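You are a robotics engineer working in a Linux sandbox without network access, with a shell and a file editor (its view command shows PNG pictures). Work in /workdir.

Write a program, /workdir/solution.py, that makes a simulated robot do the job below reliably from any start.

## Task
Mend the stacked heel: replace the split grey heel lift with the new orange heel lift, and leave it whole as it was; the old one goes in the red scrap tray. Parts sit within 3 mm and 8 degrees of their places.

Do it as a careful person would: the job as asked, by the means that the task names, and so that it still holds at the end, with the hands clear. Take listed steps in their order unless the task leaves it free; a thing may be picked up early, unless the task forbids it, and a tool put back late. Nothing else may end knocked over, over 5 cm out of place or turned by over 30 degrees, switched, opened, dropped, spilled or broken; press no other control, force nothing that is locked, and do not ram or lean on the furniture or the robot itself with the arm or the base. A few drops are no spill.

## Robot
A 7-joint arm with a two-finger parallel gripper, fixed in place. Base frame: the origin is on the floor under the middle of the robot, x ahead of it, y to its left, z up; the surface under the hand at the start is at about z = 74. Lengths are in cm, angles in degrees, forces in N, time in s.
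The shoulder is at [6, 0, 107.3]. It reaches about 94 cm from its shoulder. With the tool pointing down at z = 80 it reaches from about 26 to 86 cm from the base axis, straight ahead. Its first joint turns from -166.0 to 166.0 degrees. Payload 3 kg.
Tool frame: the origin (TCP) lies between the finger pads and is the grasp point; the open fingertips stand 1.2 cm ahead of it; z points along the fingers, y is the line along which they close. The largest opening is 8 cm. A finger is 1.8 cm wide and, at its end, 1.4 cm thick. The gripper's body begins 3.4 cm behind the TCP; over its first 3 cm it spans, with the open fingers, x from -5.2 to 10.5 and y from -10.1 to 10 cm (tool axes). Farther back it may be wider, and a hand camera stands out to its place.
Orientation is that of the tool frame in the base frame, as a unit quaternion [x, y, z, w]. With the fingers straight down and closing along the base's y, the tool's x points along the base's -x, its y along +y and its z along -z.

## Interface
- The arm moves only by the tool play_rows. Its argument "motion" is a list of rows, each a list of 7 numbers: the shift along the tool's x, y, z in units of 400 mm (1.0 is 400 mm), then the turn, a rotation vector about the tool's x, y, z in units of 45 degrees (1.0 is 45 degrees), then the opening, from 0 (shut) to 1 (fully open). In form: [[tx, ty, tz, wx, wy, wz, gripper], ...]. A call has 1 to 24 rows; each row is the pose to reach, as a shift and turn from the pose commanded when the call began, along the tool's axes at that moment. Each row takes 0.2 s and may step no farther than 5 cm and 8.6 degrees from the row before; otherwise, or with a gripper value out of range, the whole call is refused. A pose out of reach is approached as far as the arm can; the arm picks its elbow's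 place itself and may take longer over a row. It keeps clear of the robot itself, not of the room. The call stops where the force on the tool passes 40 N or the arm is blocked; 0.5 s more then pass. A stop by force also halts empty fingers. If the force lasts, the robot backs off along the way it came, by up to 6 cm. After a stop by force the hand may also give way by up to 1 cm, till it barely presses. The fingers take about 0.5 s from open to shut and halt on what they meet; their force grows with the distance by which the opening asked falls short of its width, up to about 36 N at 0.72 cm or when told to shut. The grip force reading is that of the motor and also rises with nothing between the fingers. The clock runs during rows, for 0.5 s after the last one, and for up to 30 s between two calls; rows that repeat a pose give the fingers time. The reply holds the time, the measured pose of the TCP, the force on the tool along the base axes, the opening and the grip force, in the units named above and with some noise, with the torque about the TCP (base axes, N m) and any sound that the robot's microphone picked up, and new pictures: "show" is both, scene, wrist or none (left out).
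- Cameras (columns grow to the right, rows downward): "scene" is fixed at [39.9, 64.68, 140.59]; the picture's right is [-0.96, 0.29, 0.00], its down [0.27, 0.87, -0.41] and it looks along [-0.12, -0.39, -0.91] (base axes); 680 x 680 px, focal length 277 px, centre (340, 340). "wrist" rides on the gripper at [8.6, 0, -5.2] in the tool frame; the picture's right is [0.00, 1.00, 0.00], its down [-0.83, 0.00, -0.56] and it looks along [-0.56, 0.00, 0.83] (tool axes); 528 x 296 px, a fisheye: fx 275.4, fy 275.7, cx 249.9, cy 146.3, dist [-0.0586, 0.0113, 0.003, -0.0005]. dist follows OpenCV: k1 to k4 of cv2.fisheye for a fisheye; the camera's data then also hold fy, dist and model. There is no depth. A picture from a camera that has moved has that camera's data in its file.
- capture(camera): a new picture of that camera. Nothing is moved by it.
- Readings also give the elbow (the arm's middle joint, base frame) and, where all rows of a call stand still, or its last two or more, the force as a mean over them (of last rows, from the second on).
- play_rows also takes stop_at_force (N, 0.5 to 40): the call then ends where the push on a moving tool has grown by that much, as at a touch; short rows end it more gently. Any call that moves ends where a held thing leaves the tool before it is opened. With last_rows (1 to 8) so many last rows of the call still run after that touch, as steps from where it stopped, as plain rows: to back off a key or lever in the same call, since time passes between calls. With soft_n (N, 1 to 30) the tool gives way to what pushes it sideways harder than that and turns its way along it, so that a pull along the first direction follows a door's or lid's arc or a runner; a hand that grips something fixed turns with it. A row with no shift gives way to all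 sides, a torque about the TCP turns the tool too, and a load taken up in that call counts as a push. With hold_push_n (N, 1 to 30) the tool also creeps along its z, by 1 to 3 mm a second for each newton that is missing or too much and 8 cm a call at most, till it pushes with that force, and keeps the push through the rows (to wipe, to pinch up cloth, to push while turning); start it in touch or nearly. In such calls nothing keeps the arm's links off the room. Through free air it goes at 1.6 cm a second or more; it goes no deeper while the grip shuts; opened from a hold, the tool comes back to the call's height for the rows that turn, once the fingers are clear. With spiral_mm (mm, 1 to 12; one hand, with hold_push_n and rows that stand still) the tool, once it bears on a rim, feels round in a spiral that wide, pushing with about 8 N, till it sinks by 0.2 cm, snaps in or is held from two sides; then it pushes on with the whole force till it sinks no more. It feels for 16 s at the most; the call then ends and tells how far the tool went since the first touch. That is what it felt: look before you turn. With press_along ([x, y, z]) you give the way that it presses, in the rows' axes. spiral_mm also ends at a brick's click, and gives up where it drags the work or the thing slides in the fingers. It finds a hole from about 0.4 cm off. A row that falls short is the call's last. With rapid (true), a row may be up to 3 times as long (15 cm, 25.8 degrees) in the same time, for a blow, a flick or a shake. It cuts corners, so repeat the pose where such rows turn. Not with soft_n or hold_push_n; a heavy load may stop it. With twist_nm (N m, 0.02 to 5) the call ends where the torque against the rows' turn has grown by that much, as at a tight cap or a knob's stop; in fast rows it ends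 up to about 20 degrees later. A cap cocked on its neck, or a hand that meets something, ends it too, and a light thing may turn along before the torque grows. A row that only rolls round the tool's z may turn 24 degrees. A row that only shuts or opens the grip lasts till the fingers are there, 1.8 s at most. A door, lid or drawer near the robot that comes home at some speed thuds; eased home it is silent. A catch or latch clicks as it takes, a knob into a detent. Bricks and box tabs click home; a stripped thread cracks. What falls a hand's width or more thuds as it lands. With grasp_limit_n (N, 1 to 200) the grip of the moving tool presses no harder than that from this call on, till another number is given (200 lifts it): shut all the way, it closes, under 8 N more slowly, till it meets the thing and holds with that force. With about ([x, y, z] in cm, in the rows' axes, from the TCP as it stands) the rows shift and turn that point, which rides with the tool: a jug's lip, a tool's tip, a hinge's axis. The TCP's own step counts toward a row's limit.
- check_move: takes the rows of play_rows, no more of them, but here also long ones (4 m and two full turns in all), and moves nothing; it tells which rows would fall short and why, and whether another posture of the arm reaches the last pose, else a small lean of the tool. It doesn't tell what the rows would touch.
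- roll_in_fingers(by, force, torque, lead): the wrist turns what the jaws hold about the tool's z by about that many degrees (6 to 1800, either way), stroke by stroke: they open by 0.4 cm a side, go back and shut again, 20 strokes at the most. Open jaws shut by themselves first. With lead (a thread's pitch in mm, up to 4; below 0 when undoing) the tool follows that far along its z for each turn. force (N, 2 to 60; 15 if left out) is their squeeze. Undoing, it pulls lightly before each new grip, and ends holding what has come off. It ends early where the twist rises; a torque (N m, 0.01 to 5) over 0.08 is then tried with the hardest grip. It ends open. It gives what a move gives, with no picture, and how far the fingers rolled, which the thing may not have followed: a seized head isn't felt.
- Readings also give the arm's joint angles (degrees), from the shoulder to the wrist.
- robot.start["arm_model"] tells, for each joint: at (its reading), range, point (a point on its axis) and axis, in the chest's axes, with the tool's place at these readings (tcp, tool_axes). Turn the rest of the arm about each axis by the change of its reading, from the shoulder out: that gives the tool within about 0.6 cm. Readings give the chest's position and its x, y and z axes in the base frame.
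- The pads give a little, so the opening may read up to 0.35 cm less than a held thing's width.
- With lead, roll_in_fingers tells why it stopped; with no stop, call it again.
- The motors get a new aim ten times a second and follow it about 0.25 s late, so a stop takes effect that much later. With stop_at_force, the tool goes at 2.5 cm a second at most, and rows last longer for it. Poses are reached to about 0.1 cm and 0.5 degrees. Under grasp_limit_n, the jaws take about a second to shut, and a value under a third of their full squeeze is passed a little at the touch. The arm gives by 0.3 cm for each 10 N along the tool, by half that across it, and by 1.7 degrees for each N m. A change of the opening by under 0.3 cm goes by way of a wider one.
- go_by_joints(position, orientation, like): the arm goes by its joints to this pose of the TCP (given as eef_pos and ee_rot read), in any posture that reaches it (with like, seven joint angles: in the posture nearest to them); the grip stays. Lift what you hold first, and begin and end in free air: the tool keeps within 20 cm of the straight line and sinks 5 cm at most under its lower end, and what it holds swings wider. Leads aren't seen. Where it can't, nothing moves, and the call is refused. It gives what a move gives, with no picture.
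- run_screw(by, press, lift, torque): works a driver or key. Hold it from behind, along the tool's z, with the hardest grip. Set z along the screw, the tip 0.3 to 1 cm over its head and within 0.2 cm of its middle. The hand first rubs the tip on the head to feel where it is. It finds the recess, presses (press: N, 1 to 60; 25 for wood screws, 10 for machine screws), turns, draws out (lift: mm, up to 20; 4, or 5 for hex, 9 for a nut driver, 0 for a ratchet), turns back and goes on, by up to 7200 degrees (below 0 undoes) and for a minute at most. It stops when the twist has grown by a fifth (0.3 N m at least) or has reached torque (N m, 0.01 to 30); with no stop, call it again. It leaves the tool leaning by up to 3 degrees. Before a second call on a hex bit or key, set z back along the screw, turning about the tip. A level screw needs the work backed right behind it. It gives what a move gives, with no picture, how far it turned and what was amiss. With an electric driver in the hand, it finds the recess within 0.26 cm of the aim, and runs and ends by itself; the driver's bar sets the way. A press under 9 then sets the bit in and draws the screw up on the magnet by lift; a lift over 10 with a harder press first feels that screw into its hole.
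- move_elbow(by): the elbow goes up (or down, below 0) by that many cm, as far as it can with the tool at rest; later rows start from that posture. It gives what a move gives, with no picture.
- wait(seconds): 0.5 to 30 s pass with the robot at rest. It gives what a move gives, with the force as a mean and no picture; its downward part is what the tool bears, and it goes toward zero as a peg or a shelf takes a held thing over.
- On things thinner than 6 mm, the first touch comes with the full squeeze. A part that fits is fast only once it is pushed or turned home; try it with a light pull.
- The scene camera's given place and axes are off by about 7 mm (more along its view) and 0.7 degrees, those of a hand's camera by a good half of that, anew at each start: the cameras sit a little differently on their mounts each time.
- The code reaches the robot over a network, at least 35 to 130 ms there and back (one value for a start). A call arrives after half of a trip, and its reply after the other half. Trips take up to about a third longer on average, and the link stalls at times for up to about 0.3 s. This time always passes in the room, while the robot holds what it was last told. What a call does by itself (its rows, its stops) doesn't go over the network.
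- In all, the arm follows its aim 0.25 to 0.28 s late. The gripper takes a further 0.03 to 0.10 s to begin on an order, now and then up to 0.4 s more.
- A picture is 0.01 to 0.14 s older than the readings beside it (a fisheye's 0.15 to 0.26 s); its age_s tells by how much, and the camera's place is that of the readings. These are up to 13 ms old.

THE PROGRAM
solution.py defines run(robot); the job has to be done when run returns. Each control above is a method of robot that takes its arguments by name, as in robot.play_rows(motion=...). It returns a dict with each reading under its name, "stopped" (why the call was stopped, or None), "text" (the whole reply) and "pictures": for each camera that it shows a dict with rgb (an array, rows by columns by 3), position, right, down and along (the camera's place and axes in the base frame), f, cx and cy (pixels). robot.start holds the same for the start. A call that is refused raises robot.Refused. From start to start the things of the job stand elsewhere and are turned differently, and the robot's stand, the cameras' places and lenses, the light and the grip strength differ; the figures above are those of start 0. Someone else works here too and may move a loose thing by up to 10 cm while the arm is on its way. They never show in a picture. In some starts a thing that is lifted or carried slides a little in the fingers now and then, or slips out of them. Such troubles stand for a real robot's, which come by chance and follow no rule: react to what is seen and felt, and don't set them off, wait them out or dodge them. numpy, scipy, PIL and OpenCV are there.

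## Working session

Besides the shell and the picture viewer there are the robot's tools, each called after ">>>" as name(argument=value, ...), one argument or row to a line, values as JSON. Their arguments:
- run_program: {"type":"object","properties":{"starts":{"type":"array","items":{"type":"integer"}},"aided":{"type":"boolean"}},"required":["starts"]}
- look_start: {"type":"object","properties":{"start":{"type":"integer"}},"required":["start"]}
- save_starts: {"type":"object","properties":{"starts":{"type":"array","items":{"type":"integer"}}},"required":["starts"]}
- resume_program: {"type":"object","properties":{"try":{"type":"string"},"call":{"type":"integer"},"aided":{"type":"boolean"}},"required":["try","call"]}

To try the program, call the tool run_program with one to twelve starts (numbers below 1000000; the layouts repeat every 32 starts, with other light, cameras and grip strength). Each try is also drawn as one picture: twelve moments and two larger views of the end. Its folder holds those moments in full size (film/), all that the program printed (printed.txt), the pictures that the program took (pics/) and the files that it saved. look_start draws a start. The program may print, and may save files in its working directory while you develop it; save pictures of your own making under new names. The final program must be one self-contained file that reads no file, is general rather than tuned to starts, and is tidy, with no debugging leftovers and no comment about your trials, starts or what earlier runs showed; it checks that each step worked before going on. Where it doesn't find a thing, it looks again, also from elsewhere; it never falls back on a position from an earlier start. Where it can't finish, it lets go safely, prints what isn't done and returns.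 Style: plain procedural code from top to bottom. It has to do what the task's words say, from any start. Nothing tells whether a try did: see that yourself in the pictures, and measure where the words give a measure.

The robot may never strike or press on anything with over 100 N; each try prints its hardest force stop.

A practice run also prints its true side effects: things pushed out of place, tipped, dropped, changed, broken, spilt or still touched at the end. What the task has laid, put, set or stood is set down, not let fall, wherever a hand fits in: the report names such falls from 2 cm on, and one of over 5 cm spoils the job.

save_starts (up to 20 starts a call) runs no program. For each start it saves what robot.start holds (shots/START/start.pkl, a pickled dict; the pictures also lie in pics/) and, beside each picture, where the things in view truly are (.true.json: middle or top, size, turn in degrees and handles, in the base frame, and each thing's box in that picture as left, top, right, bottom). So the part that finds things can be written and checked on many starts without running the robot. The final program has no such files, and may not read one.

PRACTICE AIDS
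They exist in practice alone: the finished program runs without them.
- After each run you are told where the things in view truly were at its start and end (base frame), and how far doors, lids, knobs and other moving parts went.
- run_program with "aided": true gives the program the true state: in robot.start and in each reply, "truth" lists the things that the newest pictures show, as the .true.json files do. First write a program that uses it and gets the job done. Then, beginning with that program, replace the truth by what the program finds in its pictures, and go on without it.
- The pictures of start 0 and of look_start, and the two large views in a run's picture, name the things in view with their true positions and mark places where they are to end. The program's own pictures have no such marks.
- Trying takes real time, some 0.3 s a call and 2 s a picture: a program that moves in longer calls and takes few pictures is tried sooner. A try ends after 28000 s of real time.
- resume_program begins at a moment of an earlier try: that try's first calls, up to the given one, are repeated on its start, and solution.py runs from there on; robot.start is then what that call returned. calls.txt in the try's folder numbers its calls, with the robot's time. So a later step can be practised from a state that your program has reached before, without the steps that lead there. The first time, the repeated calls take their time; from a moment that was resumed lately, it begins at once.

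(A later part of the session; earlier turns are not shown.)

```bash
cd /workdir && ls && cat build.sh && cat src/a_head.py src/b_vision.py
```

```text
aided1.py
base.py
body.py
build.sh
col.py
dv.py
ed.py
fit0.py
fit1.py
geo.py
geo2.py
main.py
mont.py
pics
probe.py
refit.py
runs
shots
solution.py
src
start0
summ.py
t1.py
v
vis.py
cd /workdir
cat src/[a-e]_*.py > main.py
if [ "$1" = final ]; then cp main.py solution.py; else cat main.py src/z_dev.py > solution.py; fi
python -c "import ast;ast.parse(open('solution.py').read())" && wc -l main.py
"""Mend a stacked heel: unstack it, scrap the split grey lift, restack it with the orange one.

Lengths are in cm and angles in degrees; poses are 4 x 4 matrices in the base frame.
A part's frame lies on its lower face between its two holes, x towards its flat front, z up.
The heel's frame is that of the rubber top piece in its place.
The hand's frame is the tool's, turned so that x points away from the camera and z up the fingers.
A grasp is the hand's pose in the part's frame.
"""
import cv2
import numpy as np
from numpy.linalg import inv, norm
from scipy.ndimage import gaussian_filter, gaussian_filter1d, map_coordinates
from scipy.spatial.transform import Rotation

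# Each part's outline and the height of its seat in the heel's frame.
PARTS = {
    'rubber': dict(back=-2.67, front=2.85, half=2.35, thick=0.87, seat=0.0),
    'cream': dict(back=-2.79, front=2.89, half=2.475, thick=0.68, seat=-0.7),
    'brown': dict(back=-2.91, front=2.89, half=2.6, thick=0.68, seat=-1.4),
    'grey': dict(back=-3.03, front=2.89, half=2.72, thick=0.68, seat=-2.1),
    'orange': dict(back=-3.03, front=2.89, half=2.72, thick=0.68, seat=-2.1),
}
HOLES, HOLE_RADIUS = np.array([[-1.3, 0.0], [1.3, 0.0]]), 0.28
TRAY_HALF, TRAY_RIM, TRAY_FLOOR = (5.0, 6.0), 2.8, 0.4

# Colours against the bench's wood: log brightness, log red over green, log green over blue.
TONES = {
    'rubber': (-1.6, -0.14, -0.23), 'cream': (0.4, -0.03, 0.02), 'brown': (-0.7, 0.28, 0.1),
    'grey': (-0.3, -0.09, -0.13), 'orange': (-0.3, 0.42, 0.5), 'beige': (0.0, 0.07, 0.17),
    'sole': (-0.2, 0.12, 0.12), 'tray': (-0.7, 0.9, -0.1),
}
UNSEEN = np.float32(9)

# The shoe on its stand and board, in the heel's frame: heights, and boxes as x0, y0, x1, y1, top.
PIN_TIPS, SOLE, BOARD, BENCH = 0.4, -2.8, -13.95, -14.85
SHOE = [(-3.3, -1.6, 3.0, 1.6, 0.9), (-2.4, -2.9, 3.0, 2.9, 0.9), (3.0, -2.9, 9.0, 2.9, SOLE), (9.0, -3.9, 21.3, 3.9, SOLE)]
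FIXTURE = SHOE + [
    (-2.2, -4.5, 19.5, 4.5, BOARD + 1.3),
    (5.7, 8.4, 6.7, 34.0, BOARD + 0.8), (8.5, 8.4, 9.6, 34.0, BOARD + 0.8),
    (5.7, -19.0, 6.8, -15.0, BOARD + 0.8), (8.5, -19.0, 9.6, -15.0, BOARD + 0.8),
    (-5.3, -36.0, 22.8, 36.0, BOARD), (-99.0, -99.0, 99.0, 99.0, BENCH),
    (26.0, -30.0, 99.0, 30.0, -8.0), (31.0, -30.0, 99.0, 30.0, 15.0),      # the leaflet behind it
]

BENCH_Z = 74.0                              # in the base frame, to begin the search with
SHOULDER = np.array([6.0, 0.0])
TOOL_TO_HAND = np.diag([-1.0, 1.0, -1.0, 1.0])
FINGERTIP = 1.2
CARRY, CRUISE = 2.9, 4.5                    # heights of the hand over the heel, laden and empty
GRIP_FORCE = 25
ASKEW = (1.0, 1.0, 1.2, 12, 25, 25)         # how far a part that does not lie flat may be from a flat fit

state = {}


class Stuck(Exception):
    """The job cannot go on."""


class Slipped(Exception):
    """The held part has left the fingers."""


# ---------------------------------------------------------------- poses

def frames(rows):
    poses = np.tile(np.eye(4), (len(rows), 1, 1))
    poses[:, :3, :3] = Rotation.from_euler('ZYX', rows[:, 3:], degrees=True).as_matrix()
    poses[:, :3, 3] = rows[:, :3]
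    return poses


def frame(x=0.0, y=0.0, z=0.0, yaw=0.0, pitch=0.0, roll=0.0):
    return frames(np.array([[x, y, z, yaw, pitch, roll]], float))[0]


def numbers(pose):
    """x, y, z, yaw, pitch and roll of a pose."""
    return np.r_[pose[:3, 3], Rotation.from_matrix(pose[:3, :3]).as_euler('ZYX', degrees=True)]


def apply(pose, points):
    return points @ np.swapaxes(pose[..., :3, :3], -1, -2) + pose[..., None, :3, 3]


def level(pose):
    return frame(*numbers(pose)[:4])


def at_height(pose, z):
    return frame(z=z - pose[2, 3]) @ pose


def height(over_heel):
    return state['heel'][2, 3] + over_heel


def apart(a, b):
    return norm(a[:2, 3] - b[:2, 3])


def angle_between(a, b):
    return np.degrees(Rotation.from_matrix(a[:3, :3].T @ b[:3, :3]).magnitude())


def lattice(xs, ys, zs):
    return np.array([[x, y, z] for x in xs for y in ys for z in zs], float)


def circle(radius, count=24):
    angles = np.linspace(0, 2 * np.pi, count, endpoint=False)
    return radius * np.c_[np.cos(angles), np.sin(angles)]


def lifted(points, z):
    return np.c_[points, np.full(len(points), z)]


# ---------------------------------------------------------------- pictures

def given_pose(picture):
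    pose = np.eye(4)
    pose[:3, :3] = Rotation.from_matrix(np.c_[picture['right'], picture['down'], picture['along']]).as_matrix()
    pose[:3, 3] = picture['position']
    return pose


def camera_pose(view):
    return view['hand'] @ state['mount'] if 'hand' in view else given_pose(view)


def to_pixels(view, points):
    """Pixels of points given in the camera's frame."""
    x, y, z = np.moveaxis(points, -1, 0)
    if view.get('model') == 'fisheye':
        radius = np.hypot(x, y) + 1e-9
        angle = np.minimum(np.arctan2(radius, z), 1.5)
        scale = angle * np.polyval([*view['dist'][::-1], 1.0], angle ** 2) / radius
    else:
        scale = 1 / np.maximum(z, 1e-3)
    return np.stack([view['f'] * x * scale + view['cx'], view.get('fy', view['f']) * y * scale + view['cy']], -1)


def project(view, points):
    return to_pixels(view, apply(inv(camera_pose(view)), points))


def pick_pixels(image, pixels):
    """The image's values at these pixels; its border stands for all that lies outside."""
    column = np.clip(np.rint(pixels[..., 0]), 0, image.shape[1] - 1).astype(int)
    row = np.clip(np.rint(pixels[..., 1]), 0, image.shape[0] - 1).astype(int)
    return image[row, column]


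def cover(view, points):
    """Mask of the pixels that the convex hull of these points covers."""
    mask = np.zeros(view['rgb'].shape[:2], np.uint8)
    cv2.fillConvexPoly(mask, cv2.convexHull(np.rint(project(view, points)).astype(np.int32)), 1)
    return mask > 0


def tones(rgb):
    """Log brightness, red over green and green over blue, each relative to the picture's median."""
    log = np.log(cv2.GaussianBlur(rgb.astype(np.float32), (0, 0), 0.7) + 8)
    tone = np.dstack([log.mean(2), log[..., 0] - log[..., 1], log[..., 1] - log[..., 2]])
    return tone - np.median(tone, (0, 1))


def likeness(tone, wanted, spread):
    return np.exp(-0.5 * (((tone - wanted) / spread) ** 2).sum(-1))


def make_view(picture, hand=None, width=None):
    """A picture with its tones, its edge directions and the pixels that show the room."""
    view = dict(picture, tone=tones(picture['rgb']))
    smooth = cv2.GaussianBlur(np.sqrt(picture['rgb'].astype(np.float32)), (0, 0), 1.0)
    slope = (cv2.Sobel(smooth, -1, 1, 0) + 1j * cv2.Sobel(smooth, -1, 0, 1)) / 8
    doubled = (slope ** 2).sum(2)
    doubled /= abs(doubled) + 0.03
    view['edges'] = gaussian_filter(doubled, 1.5)
    view['brightening'] = gaussian_filter(slope.mean(2), 1.2)
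    free = np.zeros(doubled.shape, bool)
    free[3:-3, 3:-3] = True
    if hand is not None:
        view['hand'] = hand
        rows, columns = np.indices(free.shape)
        free &= np.hypot(columns - view['cx'], rows - view['cy']) < 1.04 * view['f']
        for side in (-1, 1):
            tip = lattice((-0.95, 0.7), side * (width / 2 + np.array([-0.1, 1.7])), [-FINGERTIP])
            root = lattice((-1.3, 1.3), side * (width / 2 + np.array([-0.1, 3.0])), [2.5])
            free &= ~cover(view, apply(hand, np.vstack([tip, root])))
    view['free'] = free
    return view


def plane_points(plane, half, cell):
    """A square grid on a plane; columns run along its x and rows along its y."""
    steps = np.arange(-round(half / cell), round(half / cell) + 1) * cell
    x, y = np.meshgrid(steps, steps)
    return apply(plane, np.dstack([x, y, 0 * x]))


def tones_on(view, points, cell):
    """Tones on a grid, relative to the bench round about; far from every tone where unseen."""
    pixels = project(view, points)
    tone = pick_pixels(view['tone'], pixels)
    steps = np.float32([40, 200, 200])
    around = cv2.medianBlur(np.clip(tone * steps + 128.5, 0, 255).astype(np.uint8), 2 * int(15 / cell) + 1)
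    return np.where(pick_pixels(view['free'], pixels)[..., None], tone - (around - np.float32(128)) / steps, UNSEEN)


def patch_mean(image, corners, yaw, cell):
    """For each cell, the image's mean over a polygon laid there at this yaw."""
    corners = np.array(corners, float) @ frame(yaw=yaw)[:2, :2].T / cell
    size = int(abs(corners).max()) + 2
    kernel = np.zeros((2 * size + 1, 2 * size + 1), np.float32)
    cv2.fillPoly(kernel, [np.rint((corners + size) * 16).astype(np.int32)], 1.0, shift=4)
    return cv2.filter2D(image, -1, kernel / kernel.sum(), borderType=cv2.BORDER_CONSTANT)


def spot_score(image, cell):
    """How well a part-sized spot stands out from what lies round it."""
    inner, middle, outer = (patch_mean(image, circle(r), 0, cell) for r in (2.0, 3.6, 4.8))
    return inner - (outer * 4.8 ** 2 - middle * 3.6 ** 2) / (4.8 ** 2 - 3.6 ** 2)


def spot_shoe(views):
    """Rough pose of the heel and its score: a black top with a tan sole ahead of it, lower down."""
    cell, heel_z = 0.6, BENCH_Z - BENCH
    grid = plane_points(frame(*SHOULDER, heel_z), 90, cell)
    top, sole, bench = np.zeros((3, *grid.shape[:2]), np.float32)
    for view in views:
        high, low = (tones_on(view, grid + [0, 0, z], cell) for z in (PARTS['rubber']['thick'], SOLE))
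        top += likeness(high, TONES['rubber'], (0.6, 0.12, 0.16))
        sole += likeness(low, TONES['sole'], (0.4, 0.07, 0.09))
        bench += likeness(low, (0, 0, 0), (0.4, 0.05, 0.08))
    top = np.maximum(spot_score(top, cell), 0) * (abs(norm(grid[..., :2] - SHOULDER, axis=2) - 60) < 25)
    best = (None, 0.0)
    for yaw in range(-180, 180, 5):
        inside = patch_mean(sole - bench, [(6, 2), (14, 3.2), (19.5, 1.5), (19.5, -1.5), (14, -3.2), (6, -2)], yaw, cell)
        beside = sum(patch_mean(bench - sole, [(5, 5 * s), (20, 5 * s), (20, 9 * s), (5, 9 * s)], yaw, cell) for s in (-1, 1))
        score = np.cbrt(top * np.maximum(inside, 0) * np.maximum(beside / 2, 0))
        index = np.unravel_index(score.argmax(), score.shape)
        if score[index] > best[1]:
            best = (frame(*grid[index], yaw), score[index])
    return best
```

```bash
cd /workdir && cat src/c_fit.py src/d_move.py
```

```text
def spot_tray(view):
    """Pose of the tray's foot, x along its short side, or None."""
    cell = 0.3
    grid = plane_points(at_height(level(view['hand']), height(BOARD + TRAY_RIM)), 45, cell)
    tone = tones_on(view, grid, cell)
    red = (tone[..., 1] > 0.45) & (tone[..., 2] < 0.2)
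    votes = np.where(tone[..., 0] == UNSEEN, 0, np.where(red, 1, -1)).astype(np.float32)
    corners = np.array([(-1, -1), (1, -1), (1, 1), (-1, 1)]) * TRAY_HALF
    best = (None, 0.45)
    for yaw in range(0, 180, 3):
        score = patch_mean(votes, corners, yaw, cell)
        index = np.unravel_index(score.argmax(), score.shape)
        if score[index] > best[1]:
            best = (frame(*grid[index][:2], height(BOARD), numbers(view['hand'])[3] + yaw), score[index])
    return best[0]


# ---------------------------------------------------------------- fitting a part's outline

def rim(name):
    """Points round a part's rim and their outward normals."""
    part = PARTS[name]
    half, hub, front = part['half'], part['back'] + part['half'], part['front']
    angles = np.linspace(-np.pi / 2, np.pi / 2, 30)[1:-1]
    steps = np.linspace(0, 1, 12)[1:-1]
    arc = np.c_[-np.cos(angles), np.sin(angles)]
    points = [half * arc + [hub, 0], np.c_[front + 0 * steps, 0.96 * half * (2 * steps - 1)]]
    points += [np.c_[hub + (front - hub) * steps, side * half * (1 - 0.04 * steps)] for side in (-1, 1)]
    return np.vstack(points), np.vstack([arc, np.repeat([[1, 0], [0.03, -1], [0.03, 1]], len(steps), 0)])


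def outline(name):
    """Points on a part's edges, their outward normals and their kind (0 top, 1 bottom, 2 hole)."""
    (points, normals), thick = rim(name), PARTS[name]['thick']
    edges = [(lifted(points, thick), normals, 0), (lifted(points, 0.0), normals, 1)]
    if name != 'rubber':
        edges += [(lifted(hole + circle(HOLE_RADIUS, 8), thick), circle(1, 8), 2) for hole in HOLES]
    points, normals, kinds = zip(*edges)
    return np.vstack(points), lifted(np.vstack(normals), 0.0), np.repeat(kinds, [len(p) for p in points])


def outline_pixels(view, name, poses):
    """The outline at each pose: pixels and normals as complex numbers, and which points show."""
    points, normals, kinds = outline(name)
    in_camera = inv(camera_pose(view)) @ poses
    pixels = to_pixels(view, apply(in_camera, points))
    along = (to_pixels(view, apply(in_camera, points + 0.01 * np.cross([0, 0, 1], normals))) - pixels) @ [1, 1j]
    to_eye = inv(in_camera)[..., None, :3, 3] - points
    side_wall = (to_eye * normals).sum(-1) / (to_eye ** 2).sum(-1) * view['f'] * PARTS[name]['thick']
    top_shows = (side_wall < 0.3) | ((side_wall > 4) & (name != 'rubber'))
    shows = np.choose(kinds, [top_shows, side_wall >= 0.3, True]) & pick_pixels(view['free'], pixels)
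    return pixels @ [1, 1j], np.exp(1j * np.angle(1j * along)), shows


def nearest_edges(view, pixels, normals, reach, black):
    """Offset along each normal to the strongest edge within reach, and whether there is one."""
    offsets = np.arange(-reach - 2, reach + 2.01, 0.25)
    line = pixels[:, None] + normals[:, None] * (offsets + 1j * np.array([-1, 0, 1])[:, None, None])
    profile = np.stack([map_coordinates(channel, [line.imag, line.real], float, order=1, mode='nearest').mean(0)
                        for channel in np.moveaxis(view['rgb'], 2, 0)], -1)
    slope = 4 * gaussian_filter1d(profile, 3, axis=1, order=1)
    slope = slope.mean(2) * 0.7 if black else norm(slope, axis=2)
    peak = (slope * (abs(offsets) <= reach)).argmax(1)
    before, here, after = (slope[np.arange(len(peak)), peak + k] for k in (-1, 0, 1))
    fine = np.clip(0.5 * (before - after) / (before - 2 * here + after - 1e-9), -1, 1)
    return offsets[peak] + 0.25 * fine, (here >= before) & (here >= after) & (here > 2)


def match_outline(view, name, pose, reach):
    """The picture's edges near the outline, and the share of the outline that lies right on one."""
    pixels, normals, shows = outline_pixels(view, name, pose)
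    offsets, found = nearest_edges(view, pixels, normals, reach, name == 'rubber')
    used = shows & found
    share = (used & (abs(offsets) < 1.0)).sum() / max(shows.sum(), 30)
    return dict(edge=(pixels + offsets * normals)[used], normal=normals[used], used=used, share=share)


def misfits(matches, name, pose):
    """Distances in pixels from the outline at this pose to the edges matched in each view."""
    points = apply(pose, outline(name)[0])
    return np.concatenate([((project(view, points[match['used']]) @ [1, 1j] - match['edge']) / match['normal']).real
                           for view, match in matches])


def adjust(errors, guess, spread, outlier):
    """A robust least-squares step on errors in pixels; spread is the prior's, round zero."""
    first = errors(guess)
    slopes = np.stack([(errors(guess + step) - first) * 1e3 for step in np.diag(spread * 1e-3)], 1)
    change = np.zeros(len(guess))
    for _ in range(10):
        weights = 1 / (1 + ((first + slopes @ change) / outlier) ** 2)
        change = -np.linalg.solve(slopes.T @ (weights[:, None] * slopes) + np.eye(len(guess)),
                                  slopes.T @ (weights * first) + guess / np.maximum(spread, 1e-9))
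    return guess + change * spread


def agreement(view, name, poses):
    """For each pose, how well the picture's edges run along the outline."""
    pixels, normals, shows = outline_pixels(view, name, poses)
    pixels = np.stack([pixels.real, pixels.imag], -1)
    if name == 'rubber':
        agrees = np.tanh((pick_pixels(view['brightening'], pixels) / normals).real / 0.6)
    else:
        agrees = (pick_pixels(view['edges'], pixels) / normals ** 2).real
    return (agrees * shows).sum(1) / np.maximum(shows.sum(1), 30)


def fit_part(views, name, guess, spread, samples):
    """Best pose within spread (x, y, z, yaw, pitch, roll) of guess, and its share of matched edges."""
    spread = np.array(spread, float)
    random = np.random.default_rng(0)
    shifts = random.uniform(-1, 1, (samples, 6)) * spread
    for scale in (0.25, 0.15, 0.08, 0.04, 0.0):
        score = sum(agreement(view, name, guess @ frames(shifts)) for view in views)
        best = shifts[np.argsort(-score)[:20]]
        jitter = random.normal(0, scale, (400, 6)) * np.minimum(spread, [2, 2, 2, 30, 30, 30])
        shifts = np.vstack([best, np.clip(np.repeat(best, 20, 0) + jitter, -spread, spread)])
    shift = best[0]
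    for reach in (4, 3, 3, 2, 2):
        matches = [(view, match_outline(view, name, guess @ frame(*shift), reach)) for view in views]
        shift = adjust(lambda x: misfits(matches, name, guess @ frame(*x)), shift, spread / 2, reach / 4)
    pose = guess @ frame(*shift)
    return pose, np.mean([match_outline(view, name, pose, 2)['share'] for view in views])


def top_tone(view, name, pose, points):
    pixels = project(view, apply(pose, lifted(points, PARTS[name]['thick'])))
    return np.median(pick_pixels(view['tone'], pixels), 0)


def see_part(views, name, guess, spread, samples=2000):
    """As fit_part, but with no share at all if the colour inside the outline is another thing's."""
    pose, share = fit_part(views, name, guess, spread, samples)
    tone = top_tone(views[-1], name, pose, circle(2.0))
    colour = max(TONES, key=lambda other: likeness(tone, TONES[other], (0.8, 0.1, 0.13)))
    return pose, share * (colour == name)


def shows_holes(view, name, pose):
    """Whether both holes show as dark spots, as only the underside of the rubber has them."""
    return all(top_tone(view, name, pose, hole + circle(0.1))[0] < top_tone(view, name, pose, hole + circle(0.65))[0] - 0.2
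               for hole in HOLES)


def spot_part(view, name):
    """Pose of a part that lies anywhere in the picture, on the bench or on the shoe, or None."""
    cell, best = 0.4, (None, 0.6)
    for foot, middle, half, tries in ((BOARD, -20, 45, 4), (SOLE + 1, 7, 15, 2)):
        grid = plane_points(state['heel'] @ frame(middle, 0, foot + PARTS[name]['thick']), half, cell)
        alike = likeness(tones_on(view, grid, cell), TONES[name], (0.45, 0.13, 0.18))
        score = spot_score(alike.astype(np.float32), cell)
        for _ in range(tries):
            index = np.unravel_index(score.argmax(), score.shape)
            if score[index] < 0.1 or best[1] > 0.8:
                break
            found = see_part([view], name, frame(*grid[index][:2], height(foot)), (1.5, 1.5, 1.2, 180, 0, 0), 6000)
            if 0.25 < found[1] < 0.8:
                found = max(found, see_part([view], name, found[0], ASKEW, 6000), key=lambda fit: fit[1])
            best = max(best, found, key=lambda fit: fit[1])
            score[norm(grid - grid[index], axis=2) < 3] = 0
    return best[0]


# ---------------------------------------------------------------- moving

def note(reply):
    """Keep a reply's readings; raises Slipped if the held part is gone."""
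    tool = np.eye(4)
    tool[:3, :3] = Rotation.from_quat(reply['ee_rot']).as_matrix()
    tool[:3, 3] = reply['eef_pos']
    state.update(hand=tool @ TOOL_TO_HAND, width=reply['width'], reply=reply)
    for line in reply['text'].splitlines():
        if line.startswith('heard') and ('snap' in line or 'pop' in line):
            state['latched'] = line.rfind('snap') > line.rfind('pop')
    if state['held'] and (reply['width'] < 3.5 or 'left the tool' in (reply['stopped'] or '')):
        state['held'] = None
        raise Slipped
    return reply


def heading(pose):
    """The hand's yaw from the arm's direction, unwrapped as the wrist can turn."""
    x, y = pose[:2, 3] - SHOULDER
    return (numbers(pose)[3] - np.degrees(np.arctan2(y, x)) + 135) % 360 - 135


def row_to(goal):
    """Shift and turn from the hand's pose to goal, in the axes and units of a row."""
    step = TOOL_TO_HAND @ inv(state['hand']) @ goal @ TOOL_TO_HAND
    turn = Rotation.from_matrix(step[:3, :3]).as_rotvec(degrees=True)
    return np.r_[step[:3, 3] / 40, turn / 45]


def play(rows, **options):
    motion = [[*map(float, row), state['opening']] for row in rows]
    return note(state['robot'].play_rows(motion=motion, **options))


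def halfway(goal):
    """A pose on the way to goal that makes the wrist turn the way that it can."""
    middle = (numbers(state['hand']) + numbers(goal)) / 2
    middle[3] += (heading(state['hand']) + heading(goal)) / 2 - heading(frame(*middle))
    return frame(*middle)


def move(goal, step=None, **options):
    """Go straight to goal, step cm a row; True if nothing stopped the hand."""
    step = step or (1.5 if state['held'] else 3.5)
    if abs(heading(goal) - heading(state['hand'])) > 150 and not move(halfway(goal), step, **options):
        return False
    for _ in range(8):
        row = row_to(goal)
        count = int(max(norm(row[:3]) * 40 / step, norm(row[3:]) * 45 / 7.5)) + 1
        if play([row * (k + 1) / count for k in range(min(count, 24))], **options)['stopped']:
            return False
        if count <= 24:
            return True
    return False


def settle(goal):
    """Close in on a goal that is near; True on arrival."""
    for _ in range(4):
        if norm(goal[:3, 3] - state['hand'][:3, 3]) < 0.08 and angle_between(goal, state['hand']) < 0.8:
            break
        if not move(goal, stop_at_force=10):
            break
    return norm(goal[:3, 3] - state['hand'][:3, 3]) < 0.25


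def lower(z, force=4, step=0.15, **options):
    """Go straight down to z or to a touch; True at a touch."""
    return not move(at_height(state['hand'], z), step, stop_at_force=force, **options)


def go_up(by, step=None):
    move(frame(z=by) @ state['hand'], step)


def travel(goal):
    """Go to goal over the top of everything on the bench; True on arrival."""
    z = height(CARRY if state['held'] else CRUISE)
    if apart(goal, state['hand']) > 2.5 or angle_between(goal, state['hand']) > 15:
        if state['hand'][2, 3] < z - 0.3:
            go_up(z - state['hand'][2, 3])
        if goal[2, 3] < z - 0.3 and not move(at_height(goal, z)):
            return False
    if goal[2, 3] < state['hand'][2, 3] - 1 and clearance(goal, state['width']) < 1.5:
        return move(goal, 0.5, stop_at_force=6)
    return move(goal)


def reachable(goal):
    if not -105 < heading(goal) < 195:
        return False
    rows = [[*map(float, row_to(pose)), state['opening']] for pose in (halfway(goal), goal)]
    text = state['robot'].check_move(motion=rows)['text']
    return 'fall short' not in text or 'another posture' in text


def set_fingers(width, force=GRIP_FORCE):
    state['opening'] = float(np.clip(width / 8, 0, 1))
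    play(np.zeros((2, 6)), grasp_limit_n=force)


def look():
    """A wrist picture from where the hand stands, once it is at rest."""
    picture = play(np.zeros((1, 6)), show='wrist')['pictures']['wrist']
    return make_view(picture, state['hand'], state['width'])


def clearance(hands, width, but=None):
    """Least gap between the hand and what stands on the bench, apart from the part called but.

    The fingertips may come down right on to what is under them.
    """
    points = [lattice((-2.1, 2.1), np.linspace(-10.2, 10.2, 15), (3.5, 10)),
              lattice((3.7, 5.3), (-1.8, 0, 1.8), (3.5, 8)),
              lattice((-7.2, -8.2, -9.2, -10.3), (-1.7, -0.6, 0.6, 1.7), [4.1]), lattice([-11.2], (-1.7, 1.7), [6.3]),
              lattice((-3.2, 3.2), (-6, -9), [11]), lifted(circle(4.7, 12), 11), lifted(circle(5.5, 12), 19)]
    for side in (-1, 1):
        points += [lattice((-0.9, 0, 0.9), side * (width / 2 + np.array([0, 0.75, 1.5])), [0.45 - FINGERTIP]),
                   lattice((-0.9, 0.9), [side * (width / 2 + 2.7)], [2.2])]
    points = apply(hands, np.vstack(points))
    things = [(state['heel'], FIXTURE)]
    things += [(level(pose), [(-2.9, -2.6, 2.9, 2.6, PARTS[name]['thick'])])
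               for name, pose in state['places'].items() if name != but]
    if state['tray'] is not None:
        x, y = TRAY_HALF
        walls = ((-x, -y, 0.3 - x, y), (x - 0.3, -y, x, y), (-x, -y, x, 0.3 - y), (-x, y - 0.3, x, y))
        things.append((state['tray'], [(*wall, TRAY_RIM) for wall in walls]))
    return np.min([gap_to(apply(inv(pose), points), boxes) for pose, boxes in things], 0)


def gap_to(points, boxes):
    x, y, z = np.moveaxis(points, -1, 0)
    return np.min([np.max([x0 - x, x - x1, y0 - y, y - y1, z - top], 0).min(-1) for x0, y0, x1, y1, top in boxes], 0)
```

```bash
cd /workdir && cat src/e_job.py src/z_dev.py
```

```text
# ---------------------------------------------------------------- finding the heel

def find_heel():
    """Find the shoe in the pictures, looking from other places until the wrist camera confirms it."""
    robot = state['robot']
    views = [make_view(robot.start['pictures']['scene']),
             make_view(robot.start['pictures']['wrist'], state['hand'], state['width'])]
    high = max(state['hand'][2, 3], BENCH_Z + 34)
    first = numbers(state['hand'])[3] - heading(state['hand'])
    for turn in (0, 25, -25, 50, -50, None):
        heel, score = spot_shoe(views)
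        if score > 0.5:
            state['heel'] = heel
            move(at_height(heel @ frame(-12), max(height(16), high - 8)))
            closer, score = spot_shoe([look()])
            if score > 0.35 and apart(closer, heel) < 5:
                state['heel'] = closer
                return
        if turn is not None:
            move(frame(*SHOULDER, high, first + turn) @ frame(45))
            views = [make_view(robot.capture(camera='scene')['pictures']['scene']), look()]
    raise Stuck('the shoe was not found')


def measure_heel():
    """Fit the heel's pose and the wrist camera's mount to pictures of the rubber from all round."""
    heel, spread, matches = state['heel'], (2.5, 2.5, 1.0, 15, 0, 0), []
    for stand in ((-4, 0, 15, 0), (3, 0, 10, 0), (0, 6, 7, 0), (0, 0, 5, 50), (0, 0, 5, 0), (0, 0, 5, -50), (0, -6, 7, 0)):
        move(heel @ frame(*stand))
        view = look()
        pose, share = see_part([view], 'rubber', heel, spread, 4000)
        if share > 0.55:
            if not matches:
                heel, spread = at_height(pose, height(0)), (1.6, 1.6, 1.0, 6, 1, 1)
            matches.append((view, match_outline(view, 'rubber', pose, 2)))
    if len(matches) < 5:
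        raise Stuck('the rubber top piece was not seen well enough')
    mount, shift = state['mount'], np.zeros(10)

    def errors(x):
        state.update(mount=mount @ frame(*x[:6]), heel=heel @ frame(*x[6:]))
        return misfits(matches, 'rubber', state['heel'])

    for reach in (None, None, 3, 2, 2):
        if reach:
            matches = [(view, match_outline(view, 'rubber', state['heel'], reach)) for view, _ in matches]
        shift = adjust(errors, shift, np.array([0.5, 0.5, 0.5, 0.6, 0.6, 0.6, 2, 2, 1, 5]), 0.7 if reach else 3)
        errors(shift)
    if np.median([match['share'] for _, match in matches]) < 0.7:
        raise Stuck('the pictures of the heel do not agree')
    error = feel_top(4, 1.5)
    if error is None:
        raise Stuck('the top of the heel was not felt')
    state['mount'] = frame(z=error) @ state['mount']
    state['heel'] = frame(z=error) @ state['heel']


def feel_top(force, doubt):
    """Press on the rubber with shut fingers; how much higher than expected it is, or None."""
    top = PARTS['rubber']['thick'] + FINGERTIP
    travel(state['heel'] @ frame(z=CRUISE))
    set_fingers(0)
    settle(state['heel'] @ frame(z=top + doubt))
    touched = lower(height(top - doubt), force)
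    error = state['hand'][2, 3] - height(top)
    go_up(CRUISE - top)
    set_fingers(8)
    return error if touched else None


# ---------------------------------------------------------------- finding loose things

def overviews():
    """Pictures of the bench from one place after another, beginning near the hand."""
    heel, hand = state['heel'], state['hand']
    here = frame(*hand[:3, 3], numbers(heel)[3]) @ frame(-6)
    stands = [heel @ frame(x, y) for x, y in ((0, -20), (-15, -15), (-15, 15), (0, 20), (-4, 0), (-28, 0),
                                              (-28, -28), (-28, 28), (9, -11), (9, 11), (-10, -38), (-10, 38))]
    for stand in [here] + sorted(stands, key=lambda stand: apart(stand, here)):
        stand = at_height(stand, height(9))
        if reachable(stand) and travel(stand):
            yield look()


def find_tray():
    for view in overviews():
        state['tray'] = spot_tray(view)
        if state['tray'] is not None:
            return
    raise Stuck('the scrap tray was not found')


def search(name):
    """Look over the bench for a part; returns the view that shows it."""
    state['places'].pop(name, None)
    for view in overviews():
        pose = spot_part(view, name)
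        if pose is not None:
            state['places'][name] = pose
            return view
    raise Stuck(f'the {name} part was not found')


def sight(name):
    """Bring the open hand near a part and find its pose and its upper side from there."""
    earlier = None
    for _ in range(8):
        if name not in state['places']:
            earlier = search(name)
        guess = state['places'][name]
        plan = plan_grasp(name)
        if plan is None or not travel(frame(z=4.5) @ guess @ plan[0]):
            travel(at_height(frame(*guess[:3, 3], numbers(state['heel'])[3]), height(CRUISE)))
        view = look()
        pose, share = see_part([view], name, level(guess), (1.0, 1.0, 0.8, 12, 0, 0))
        if share < 0.85:
            askew = see_part([view] if earlier is None else [earlier, view], name, guess, ASKEW, 6000)
            if askew[1] > share + 0.05:
                pose, share = askew
        if share < 0.6:
            pose = spot_part(view, name)
        if pose is None:
            del state['places'][name]
            continue
        state['places'][name], earlier = pose, view
        if share >= 0.6 and apart(pose, guess) < 1.0 and angle_between(pose, guess) < 10:
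            state['upturned'][name] = name == 'rubber' and shows_holes(view, name, pose)
            return
    raise Stuck(f'the {name} part was not seen well enough')


def seat(name):
    return state['heel'] @ frame(z=PARTS[name]['seat'])


def is_seated(name):
    pose = state['places'][name]
    return (apart(pose, seat(name)) < 0.3 and abs(pose[2, 3] - seat(name)[2, 3]) < 0.3
            and angle_between(pose, seat(name)) < 5 and not state['upturned'].get(name))


def is_aside(name):
    """Whether a part lies on the bench or the board, out of the way of the tray and other parts."""
    pose = state['places'][name]
    others = [other for key, other in state['places'].items() if key != name]
    return pose[2, 3] < height(SOLE - 5) and apart(pose, state['tray']) > 10 and all(apart(pose, other) > 7 for other in others)


def is_scrapped(name):
    pose = state['places'][name]
    if apart(pose, state['tray']) > 15 or pose[2, 3] > height(SOLE - 5):
        return False
    go_up(height(CRUISE) - state['hand'][2, 3])
    state['tray'] = spot_tray(look())
    if state['tray'] is None:
        find_tray()
    x, y, z = (inv(state['tray']) @ pose)[:3, 3]
    return abs(x) < TRAY_HALF[0] - 2 and abs(y) < TRAY_HALF[1] - 2 and z < TRAY_FLOOR + 0.7


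# ---------------------------------------------------------------- picking

def make_grasp(turn, ahead, lean, aside=0.0):
    """The grasp that has the fingertips' lowest corner just over the part's lower face."""
    z = FINGERTIP * np.cos(np.radians(lean)) + 0.9 * abs(np.sin(np.radians(lean))) + 0.08
    return frame(yaw=turn) @ frame(ahead, aside, z, 0, lean)


def pinch(name, turn, ahead):
    """Width and middle of a part between the pads, and how far they are from meeting it squarely."""
    points, normals = (values @ frame(yaw=turn)[:2, :2] for values in rim(name))
    under = np.flatnonzero(abs(points[:, 0] - ahead) < 0.8)
    left, right = under[points[under, 1].argmax()], under[points[under, 1].argmin()]
    skew = [0.0 if abs(points[k, 0] - ahead) < 0.5 else np.degrees(np.arcsin(abs(normals[k, 0]))) for k in (left, right)]
    shift = max(abs(points[left, 0] - points[right, 0]) - 1.0, 0)
    return points[left, 1] - points[right, 1], (points[left, 1] + points[right, 1]) / 2, max(skew) + 10 * shift


def plan_grasp(name):
    """The grasp to use, the part's width in it and whether it is the one wanted; or None.

    The wanted grasp is the one for threading or, of an upturned part, for turning it over.
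    Any other only serves to lay the part where the wanted one is free.
    """
    pose, width = state['places'][name], 2 * PARTS[name]['half']
    wanted = make_grasp(180, -2.0, -20) if state['upturned'].get(name) else make_grasp(0, 0.7, 0)
    if is_seated(name):
        return wanted, width, True
    options = [(-1.0, wanted, width)]
    for turn in range(-170, 190, 10):
        for ahead in (0.0, -0.9, -1.7):
            across, middle, skew = pinch(name, turn, ahead)
            if skew < 25:
                options += [(skew / 20 + abs(lean) / 50 - ahead / 4, make_grasp(turn, ahead - lean / -60, lean, middle), across)
                            for lean in (0, -12, -22, -30, 15, 30)]
    ranked = []
    for cost, grasp, across in options:
        gap = clearance(pose @ grasp, min(across + 1.2, 8), name)
        if gap > 0.1:
            failures = sum(angle_between(grasp, failed) < 25 for failed in state['failed'])
            ranked.append((cost + 4 * max(0.45 - gap, 0) + 0.7 * failures, grasp, across))
    for _, grasp, across in sorted(ranked, key=lambda option: option[0])[:60]:
        if reachable(pose @ grasp):
            return grasp, across, grasp is wanted
    return None


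def pick(name, grasp, width):
    """Take a part from where it was just seen; True once it is in the fingers and lifted."""
    stacked = is_seated(name)
    pose = seat(name) if stacked else state['places'][name]
    goal = pose @ grasp
    good = travel(frame(z=4.5) @ goal)
    if good:
        set_fingers(width + 1.3)
        good = travel(frame(z=1.4) @ goal) and settle(frame(z=1.4) @ goal)
    if good and stacked:
        good = not lower(goal[2, 3], step=0.3) and settle(goal)
    elif good:
        if lower(goal[2, 3] - 0.1):
            go_up(0.08)
        good = state['hand'][2, 3] < goal[2, 3] + 0.4
    if good:
        set_fingers(0)
        good = -0.35 < state['width'] - width < 0.12 if stacked else 4.2 < state['width'] < width + 0.6
    if not good:
        state['failed'].append(grasp)
        set_fingers(max(width, state['width']) + 1.3)
        go_up(4, 1.0)
        return False
    del state['places'][name]
    state.update(held=name, hold=inv(state['hand']) @ pose, failed=[])
    if pose[2, 3] > height(SOLE - 1):
        go_up(max(height(PIN_TIPS + 0.5) - pose[2, 3], 1.0), 0.5)
    else:
        go_up(1.2, 0.5)
        leave_shoe()
    return True


def held_pose():
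    return state['hand'] @ state['hold']


def leave_shoe():
    """Draw a held part out from under the shoe."""
    points = apply(inv(state['heel']) @ held_pose(), outline(state['held'])[0])
    gap = gap_to(points, SHOE)
    if gap < 1.0:
        x, y = points[:, :2].mean(0)
        away = state['heel'][:3, :3] @ [x - np.clip(x, 0, 18), y, 0]
        move(frame(*away / norm(away) * (1.5 - gap)) @ state['hand'], 0.4, stop_at_force=10)


# ---------------------------------------------------------------- placing

def look_in_hand(spread=(1.0, 0.3, 0.15, 3, 7, 2)):
    """Measure how the held part sits in the fingers; the view, and whether it was seen there."""
    view = look()
    pose, share = see_part([view], state['held'], held_pose(), spread, 3000)
    if share > 0.55:
        state['hold'] = inv(state['hand']) @ pose
    return view, share > 0.55


def let_go(gap=1.0):
    state['places'][state['held']] = level(held_pose())
    state['held'] = None
    set_fingers(state['width'] + gap)
    go_up(3.5, 1.0)


def set_down(goal, gap=1.0):
    """Lower the held part to a touch at goal and let go; False if it meets something higher up."""
    hand = goal @ inv(state['hold'])
    if not travel(frame(z=3.5) @ hand):
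        return False
    lower(hand[2, 3] + 0.7, step=0.4) or lower(hand[2, 3] - 1.2)
    if held_pose()[2, 3] > goal[2, 3] + 0.7:
        go_up(3)
        return False
    let_go(gap)
    return True


def clutter(view, spot):
    """Share of the bench round a spot that does not look bare."""
    tone = tones_on(view, plane_points(spot, 20, 0.5), 0.5)[30:51, 30:51].reshape(-1, 3)
    seen = tone[tone[:, 0] != UNSEEN]
    return (abs(seen) > (0.4, 0.1, 0.15)).any(1).mean() if len(seen) > 200 else 1.0


def free_spots():
    """Spots on the bench in front of the shoe with no known part on them."""
    spots = [state['heel'] @ frame(x, y, BENCH) for x in (-14, -21) for y in (-10, 10, 0, 20, -20, 30, -30)]
    return [spot for spot in spots if all(apart(spot, pose) > 8.5 for pose in state['places'].values())]


def park():
    """Lay the held part on a bare spot of the bench, turned so that it is easy to take again."""
    name = state['held']
    upturned = state['upturned'].get(name)
    for spot in free_spots():
        for yaw in (-90, -135, 90, 180) if upturned else (0, -45, 45, -90, 90):
            goal = spot @ frame(yaw=yaw)
            hands = np.array([goal @ inv(state['hold']), goal @ (make_grasp(180, -2.0, -20) if upturned else make_grasp(0, 0.7, 0))])
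            if clearance(hands, 7.5).min() > 0.2 and reachable(hands[0]) and reachable(hands[1]):
                travel(at_height(hands[0], height(CARRY)))
                view, _ = look_in_hand((1.0, 1.0, 0.3, 15, 7, 7))
                if clutter(view, spot) < 0.08 and set_down(goal):
                    return
                break
    raise Stuck('no bare spot was found on the bench')


def turn_over():
    """Stand the held part on its round end and swing it over that end in a light grip."""
    name, lean = state['held'], 55
    pivot = frame(z=-0.85)
    for spot in free_spots():
        for yaw in (90, -90, 135, -45):
            end = spot @ frame(2.5, 0, 0, yaw)
            hands = np.array([end @ frame(x, 0, z, 0, pitch) @ inv(pivot) for x, z, pitch in ((-1, 4.3, lean), (4, 2.2, 30))])
            if clearance(hands, 7.5).min() < 0.5 or not all(map(reachable, hands)):
                continue
            travel(at_height(level(hands[0]), height(CARRY + 1.5)) @ frame(pitch=-20))
            if clutter(look(), spot) > 0.08:
                break
            if not travel(frame(z=2.0) @ hands[0]) or not lower(hands[0][2, 3] - 2.0):
                break
            start = level(state['hand'] @ pivot)
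            angles = np.radians(np.linspace(lean + 20, 155, 21))
            length = (start[2, 3] - height(BENCH) - 0.4 * np.cos(angles[0])) / np.sin(angles[0])
            xs, zs = -length * np.cos(angles), length * np.sin(angles) + 0.4 * abs(np.cos(angles))
            set_fingers(0, 6)
            state['held'] = None
            swing = zip(xs - xs[0], zs - zs[0] - 0.15, np.linspace(lean, 30, len(angles)))
            play([row_to(start @ frame(x, 0, z, 0, pitch) @ inv(pivot)) for x, z, pitch in swing], stop_at_force=15)
            set_fingers(7)
            go_up(4, 1.0)
            state['places'][name] = at_height(start, height(BENCH)) @ frame(2.8 - xs[0])
            state['upturned'][name] = False
            return
    raise Stuck(f'there is no room to turn the {name} part over')


def scrap():
    """Lay the held part in the middle of the tray, the fingers opening along its long side."""
    for _ in range(8):
        if state['tray'] is None:
            find_tray()
        turn = numbers(state['hold'])[3]
        hands = [state['tray'] @ frame(0, 0, TRAY_FLOOR, yaw + turn) @ inv(state['hold']) for yaw in (0, 180)]
        hands.sort(key=lambda hand: abs(heading(hand) - heading(state['hand'])))
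        hand = next((hand for hand in hands if clearance(hand, state['width']) > 0.1 and reachable(hand)), None)
        if hand is None:
            raise Stuck('the scrap tray stands out of reach')
        if apart(hand, state['hand']) < 1.5 and angle_between(hand, state['hand']) < 12 and set_down(hand @ state['hold'], 0.6):
            return
        travel(at_height(hand, height(CARRY)))
        state['tray'] = spot_tray(look_in_hand()[0])
    raise Stuck('the grey lift could not be laid in the tray')


def thread():
    """Slide the held part down the pins to its seat and let go; park it if it will not go."""
    name = state['held']
    above = state['heel'] @ frame(z=PIN_TIPS + 0.5)
    for nudge in ((0, 0), (0, 0), (0.2, 0), (-0.2, 0), (0, 0.2), (0, -0.2)):
        travel(frame(z=0.7) @ above @ inv(state['hold']))
        if not look_in_hand()[1] and not look_in_hand((1.5, 1.0, 0.5, 15, 15, 7))[1]:
            break
        settle(above @ frame(*nudge) @ inv(state['hold']))
        goal_z = state['hand'][2, 3] + seat(name)[2, 3] - held_pose()[2, 3]
        for force in (6, 10):
            lower(goal_z - 0.7, force, 0.25, soft_n=2)
            short = state['hand'][2, 3] - goal_z
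            if short < (0.4 if name != 'rubber' else 0.22 if state['latched'] or force == 10 else 0):
                return let_go()
            if held_pose()[2, 3] > height(PIN_TIPS - 0.2):
                break
        go_up(above[2, 3] - held_pose()[2, 3], 0.5)
    park()


# ---------------------------------------------------------------- the job

def bring(name, place, is_there):
    """Pick a part and place it, over again until it is seen where it belongs."""
    state['failed'] = []
    for _ in range(10):
        try:
            sight(name)
            if is_there(name):
                return
            plan = plan_grasp(name)
            if plan is None:
                raise Stuck(f'the {name} part lies where the hand cannot take it')
            grasp, width, wanted = plan
            if not pick(name, grasp, width):
                continue
            if not wanted:
                park()
            elif state['upturned'][name]:
                turn_over()
            else:
                place()
        except Slipped:
            set_fingers(8)
    raise Stuck(f'the {name} part could not be placed')


def stand_clear():
    """Set down whatever is held, open the fingers and lift the hand away."""
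    try:
        if state['held']:
            try:
                park()
            except Stuck:
                lower(height(BENCH), step=0.4)
                let_go()
    except Slipped:
        set_fingers(8)
    if 'heel' in state:
        go_up(max(height(14) - state['hand'][2, 3], 0))


def run(robot):
    state.clear()
    state.update(robot=robot, held=None, opening=1.0, latched=True, tray=None, places={}, upturned={})
    note(robot.start)
    state['mount'] = inv(state['hand']) @ given_pose(robot.start['pictures']['wrist'])
    to_do = ['take off the rubber, cream and brown parts', 'scrap the grey lift',
             'stack the orange, brown, cream and rubber parts', 'press the rubber home']
    try:
        find_heel()
        measure_heel()
        find_tray()
        search('orange')
        for name in ('rubber', 'cream', 'brown'):
            state['places'][name] = seat(name)
            bring(name, park, is_aside)
        to_do.pop(0)
        state['places']['grey'] = seat('grey')
        bring('grey', scrap, is_scrapped)
        to_do.pop(0)
        for name in ('orange', 'brown', 'cream', 'rubber'):
            bring(name, thread, is_seated)
            del state['places'][name]
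        to_do.pop(0)
        error = feel_top(12, 0.8)
        if error is None or abs(error) > 0.2 or not state['latched']:
            raise Stuck('the rubber top piece is not home')
        print('The heel is mended and the split lift is in the scrap tray.')
    except (Stuck, robot.Refused) as reason:
        print(f'Stopped: {reason}. Not done: {"; ".join(to_do)}.')
    stand_clear()


# ================= development logging (not part of the final program)
import pickle as _pk, time as _tm, traceback as _tb
np.set_printoptions(suppress=True, precision=2, linewidth=200)
_f = open('log.txt', 'w', buffering=1)
_T, _D = {}, dict(depth=0, n=0, t=0, last={})
_N = dict(rubber='rubber top piece', cream='cream heel lift', brown='brown heel lift', grey='split grey heel lift', orange='new orange heel lift')
def _log(*a): print('%6.1f' % _D['t'], '  ' * _D['depth'], *a, file=_f)
def _true(name):
    t = _T.get(_N[name])
    if t is None: return None
    p = PARTS[name]
    return frame(*t['centre'], t['yaw']) @ frame(-(p['front'] + p['back']) / 2, 0, -(.45 if name == 'rubber' else .33))
def _rel(p): return numbers(inv(state['heel']) @ p) if 'heel' in state else numbers(p)
def _fmt(x):
    if isinstance(x, np.ndarray) and x.shape == (4, 4): return str(_rel(x))
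    if isinstance(x, dict): return 'v%s' % x.get('id')
    if isinstance(x, (tuple, list)): return '(' + ' '.join(_fmt(y) for y in x) + ')'
    if isinstance(x, (float, np.floating)): return '%.2f' % x
    return getattr(x, '__name__', str(x))
def _wrap(n, enter=True):
    f = globals()[n]
    def g(*a, **k):
        if enter: _log(n, *map(_fmt, a))
        _D['depth'] += 1
        try: r = f(*a, **k)
        finally: _D['depth'] -= 1
        if not enter: _log(n, *map(_fmt, a), '->', _fmt(r))
        elif r is not None: _log(n, '->', _fmt(r))
        return r
    g.__name__ = n; globals()[n] = g
for _n in 'find_heel measure_heel feel_top search sight park scrap thread bring find_tray stand_clear set_down turn_over'.split(): _wrap(_n)
for _n in 'spot_shoe spot_tray clutter is_scrapped'.split(): _wrap(_n, False)
_pick = pick
def pick(name, grasp, width):
    _log('pick', name, numbers(grasp), '%.2f gap %.2f' % (width, clearance(state['places'][name] @ grasp, width + 1.2, name)))
    r = _pick(name, grasp, width); _log('pick ->', r); return r
_sh = shows_holes
def shows_holes(view, name, pose):
    r = _sh(view, name, pose); _log('FLIP' if r else 'holes', np.array([top_tone(view, name, pose, h + circle(0.1))[0] - top_tone(view, name, pose, h + circle(0.65))[0] for h in HOLES]), _T.get(_N[name], {}).get('tilt')); return r
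_fit = fit_part
def fit_part(views, name, guess, spread, samples):
    p, s = _fit(views, name, guess, spread, samples); t = _true(name); view = views[-1]
    tone = top_tone(view, name, p, circle(2.0)); col = max(TONES, key=lambda o: likeness(tone, TONES[o], (0.8, 0.1, 0.13)))
    _log('fit', _fmt(view) + '+' * (len(views) - 1), name, _fmt(p) if not state['held'] else 'H' + str(numbers(inv(view['hand']) @ p)), '%.2f' % s, col, tone, '' if t is None else 'err %s %s' % (numbers(inv(t) @ p)[:4], _T[_N[name]]['tilt']))
    _pk.dump(dict(view=view.get('id'), views=[v['id'] for v in views], name=name, guess=guess, spread=spread, samples=samples, pose=p, share=s, mount=state['mount'], heel=state['heel'], held=state['held'], true=t, tilt=_T.get(_N[name], {}).get('tilt')), open('fits.pkl', 'ab'))
    return p, s
_mv = make_view
def make_view(picture, hand=None, width=None):
    v = _mv(picture, hand, width); v['id'] = _D['n']; _D['n'] += 1
    _pk.dump(dict(picture=picture, hand=hand, width=width, mount=state.get('mount'), heel=state.get('heel'), held=state.get('held'), hold=state.get('hold')), open('v%03d.pkl' % v['id'], 'wb'))
    return v
_lower = lower
def lower(z, *a, **k):
    r = _lower(z, *a, **k); _log('lower touch' if r else 'lower free', 'left %.2f' % (state['hand'][2, 3] - z), _rel(state['hand']), state['reply']['contact_force']); return r
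_sf = set_fingers
def set_fingers(w, *a):
    _sf(w, *a)
    if w == 0: _log('shut', state['width'], _rel(state['hand']), state['reply']['contact_force'])
_note = note
def note(r):
    _D['t'] = r['time_s']
    for t in r.get('truth', []):
        _T[t['name']] = t; c = np.array(t.get('centre', t.get('top'))); n = t['name']
        if n != _N.get(state['held']) and n in _D['last'] and norm(c - _D['last'][n]) > .35: _log('MOVED', n, _D['last'][n], c, t['yaw'], t.get('tilt'))
        _D['last'][n] = c
    h = [l for l in r['text'].splitlines() if 'heard' in l]
    if h: _log(*h)
    if r['stopped'] and 'as much as was asked' not in r['stopped']: _log('STOP', r['stopped'][:110], r['eef_pos'], r['width'])
    return _note(r)
_run = run
def run(robot):
    t0 = _tm.time()
    try: _run(robot)
    except Exception: _log(_tb.format_exc()); raise
    finally: _log('END real %.0f s' % (_tm.time() - t0), 'heel', numbers(state['heel']) if 'heel' in state else None, 'mount', numbers(state['mount']))
```

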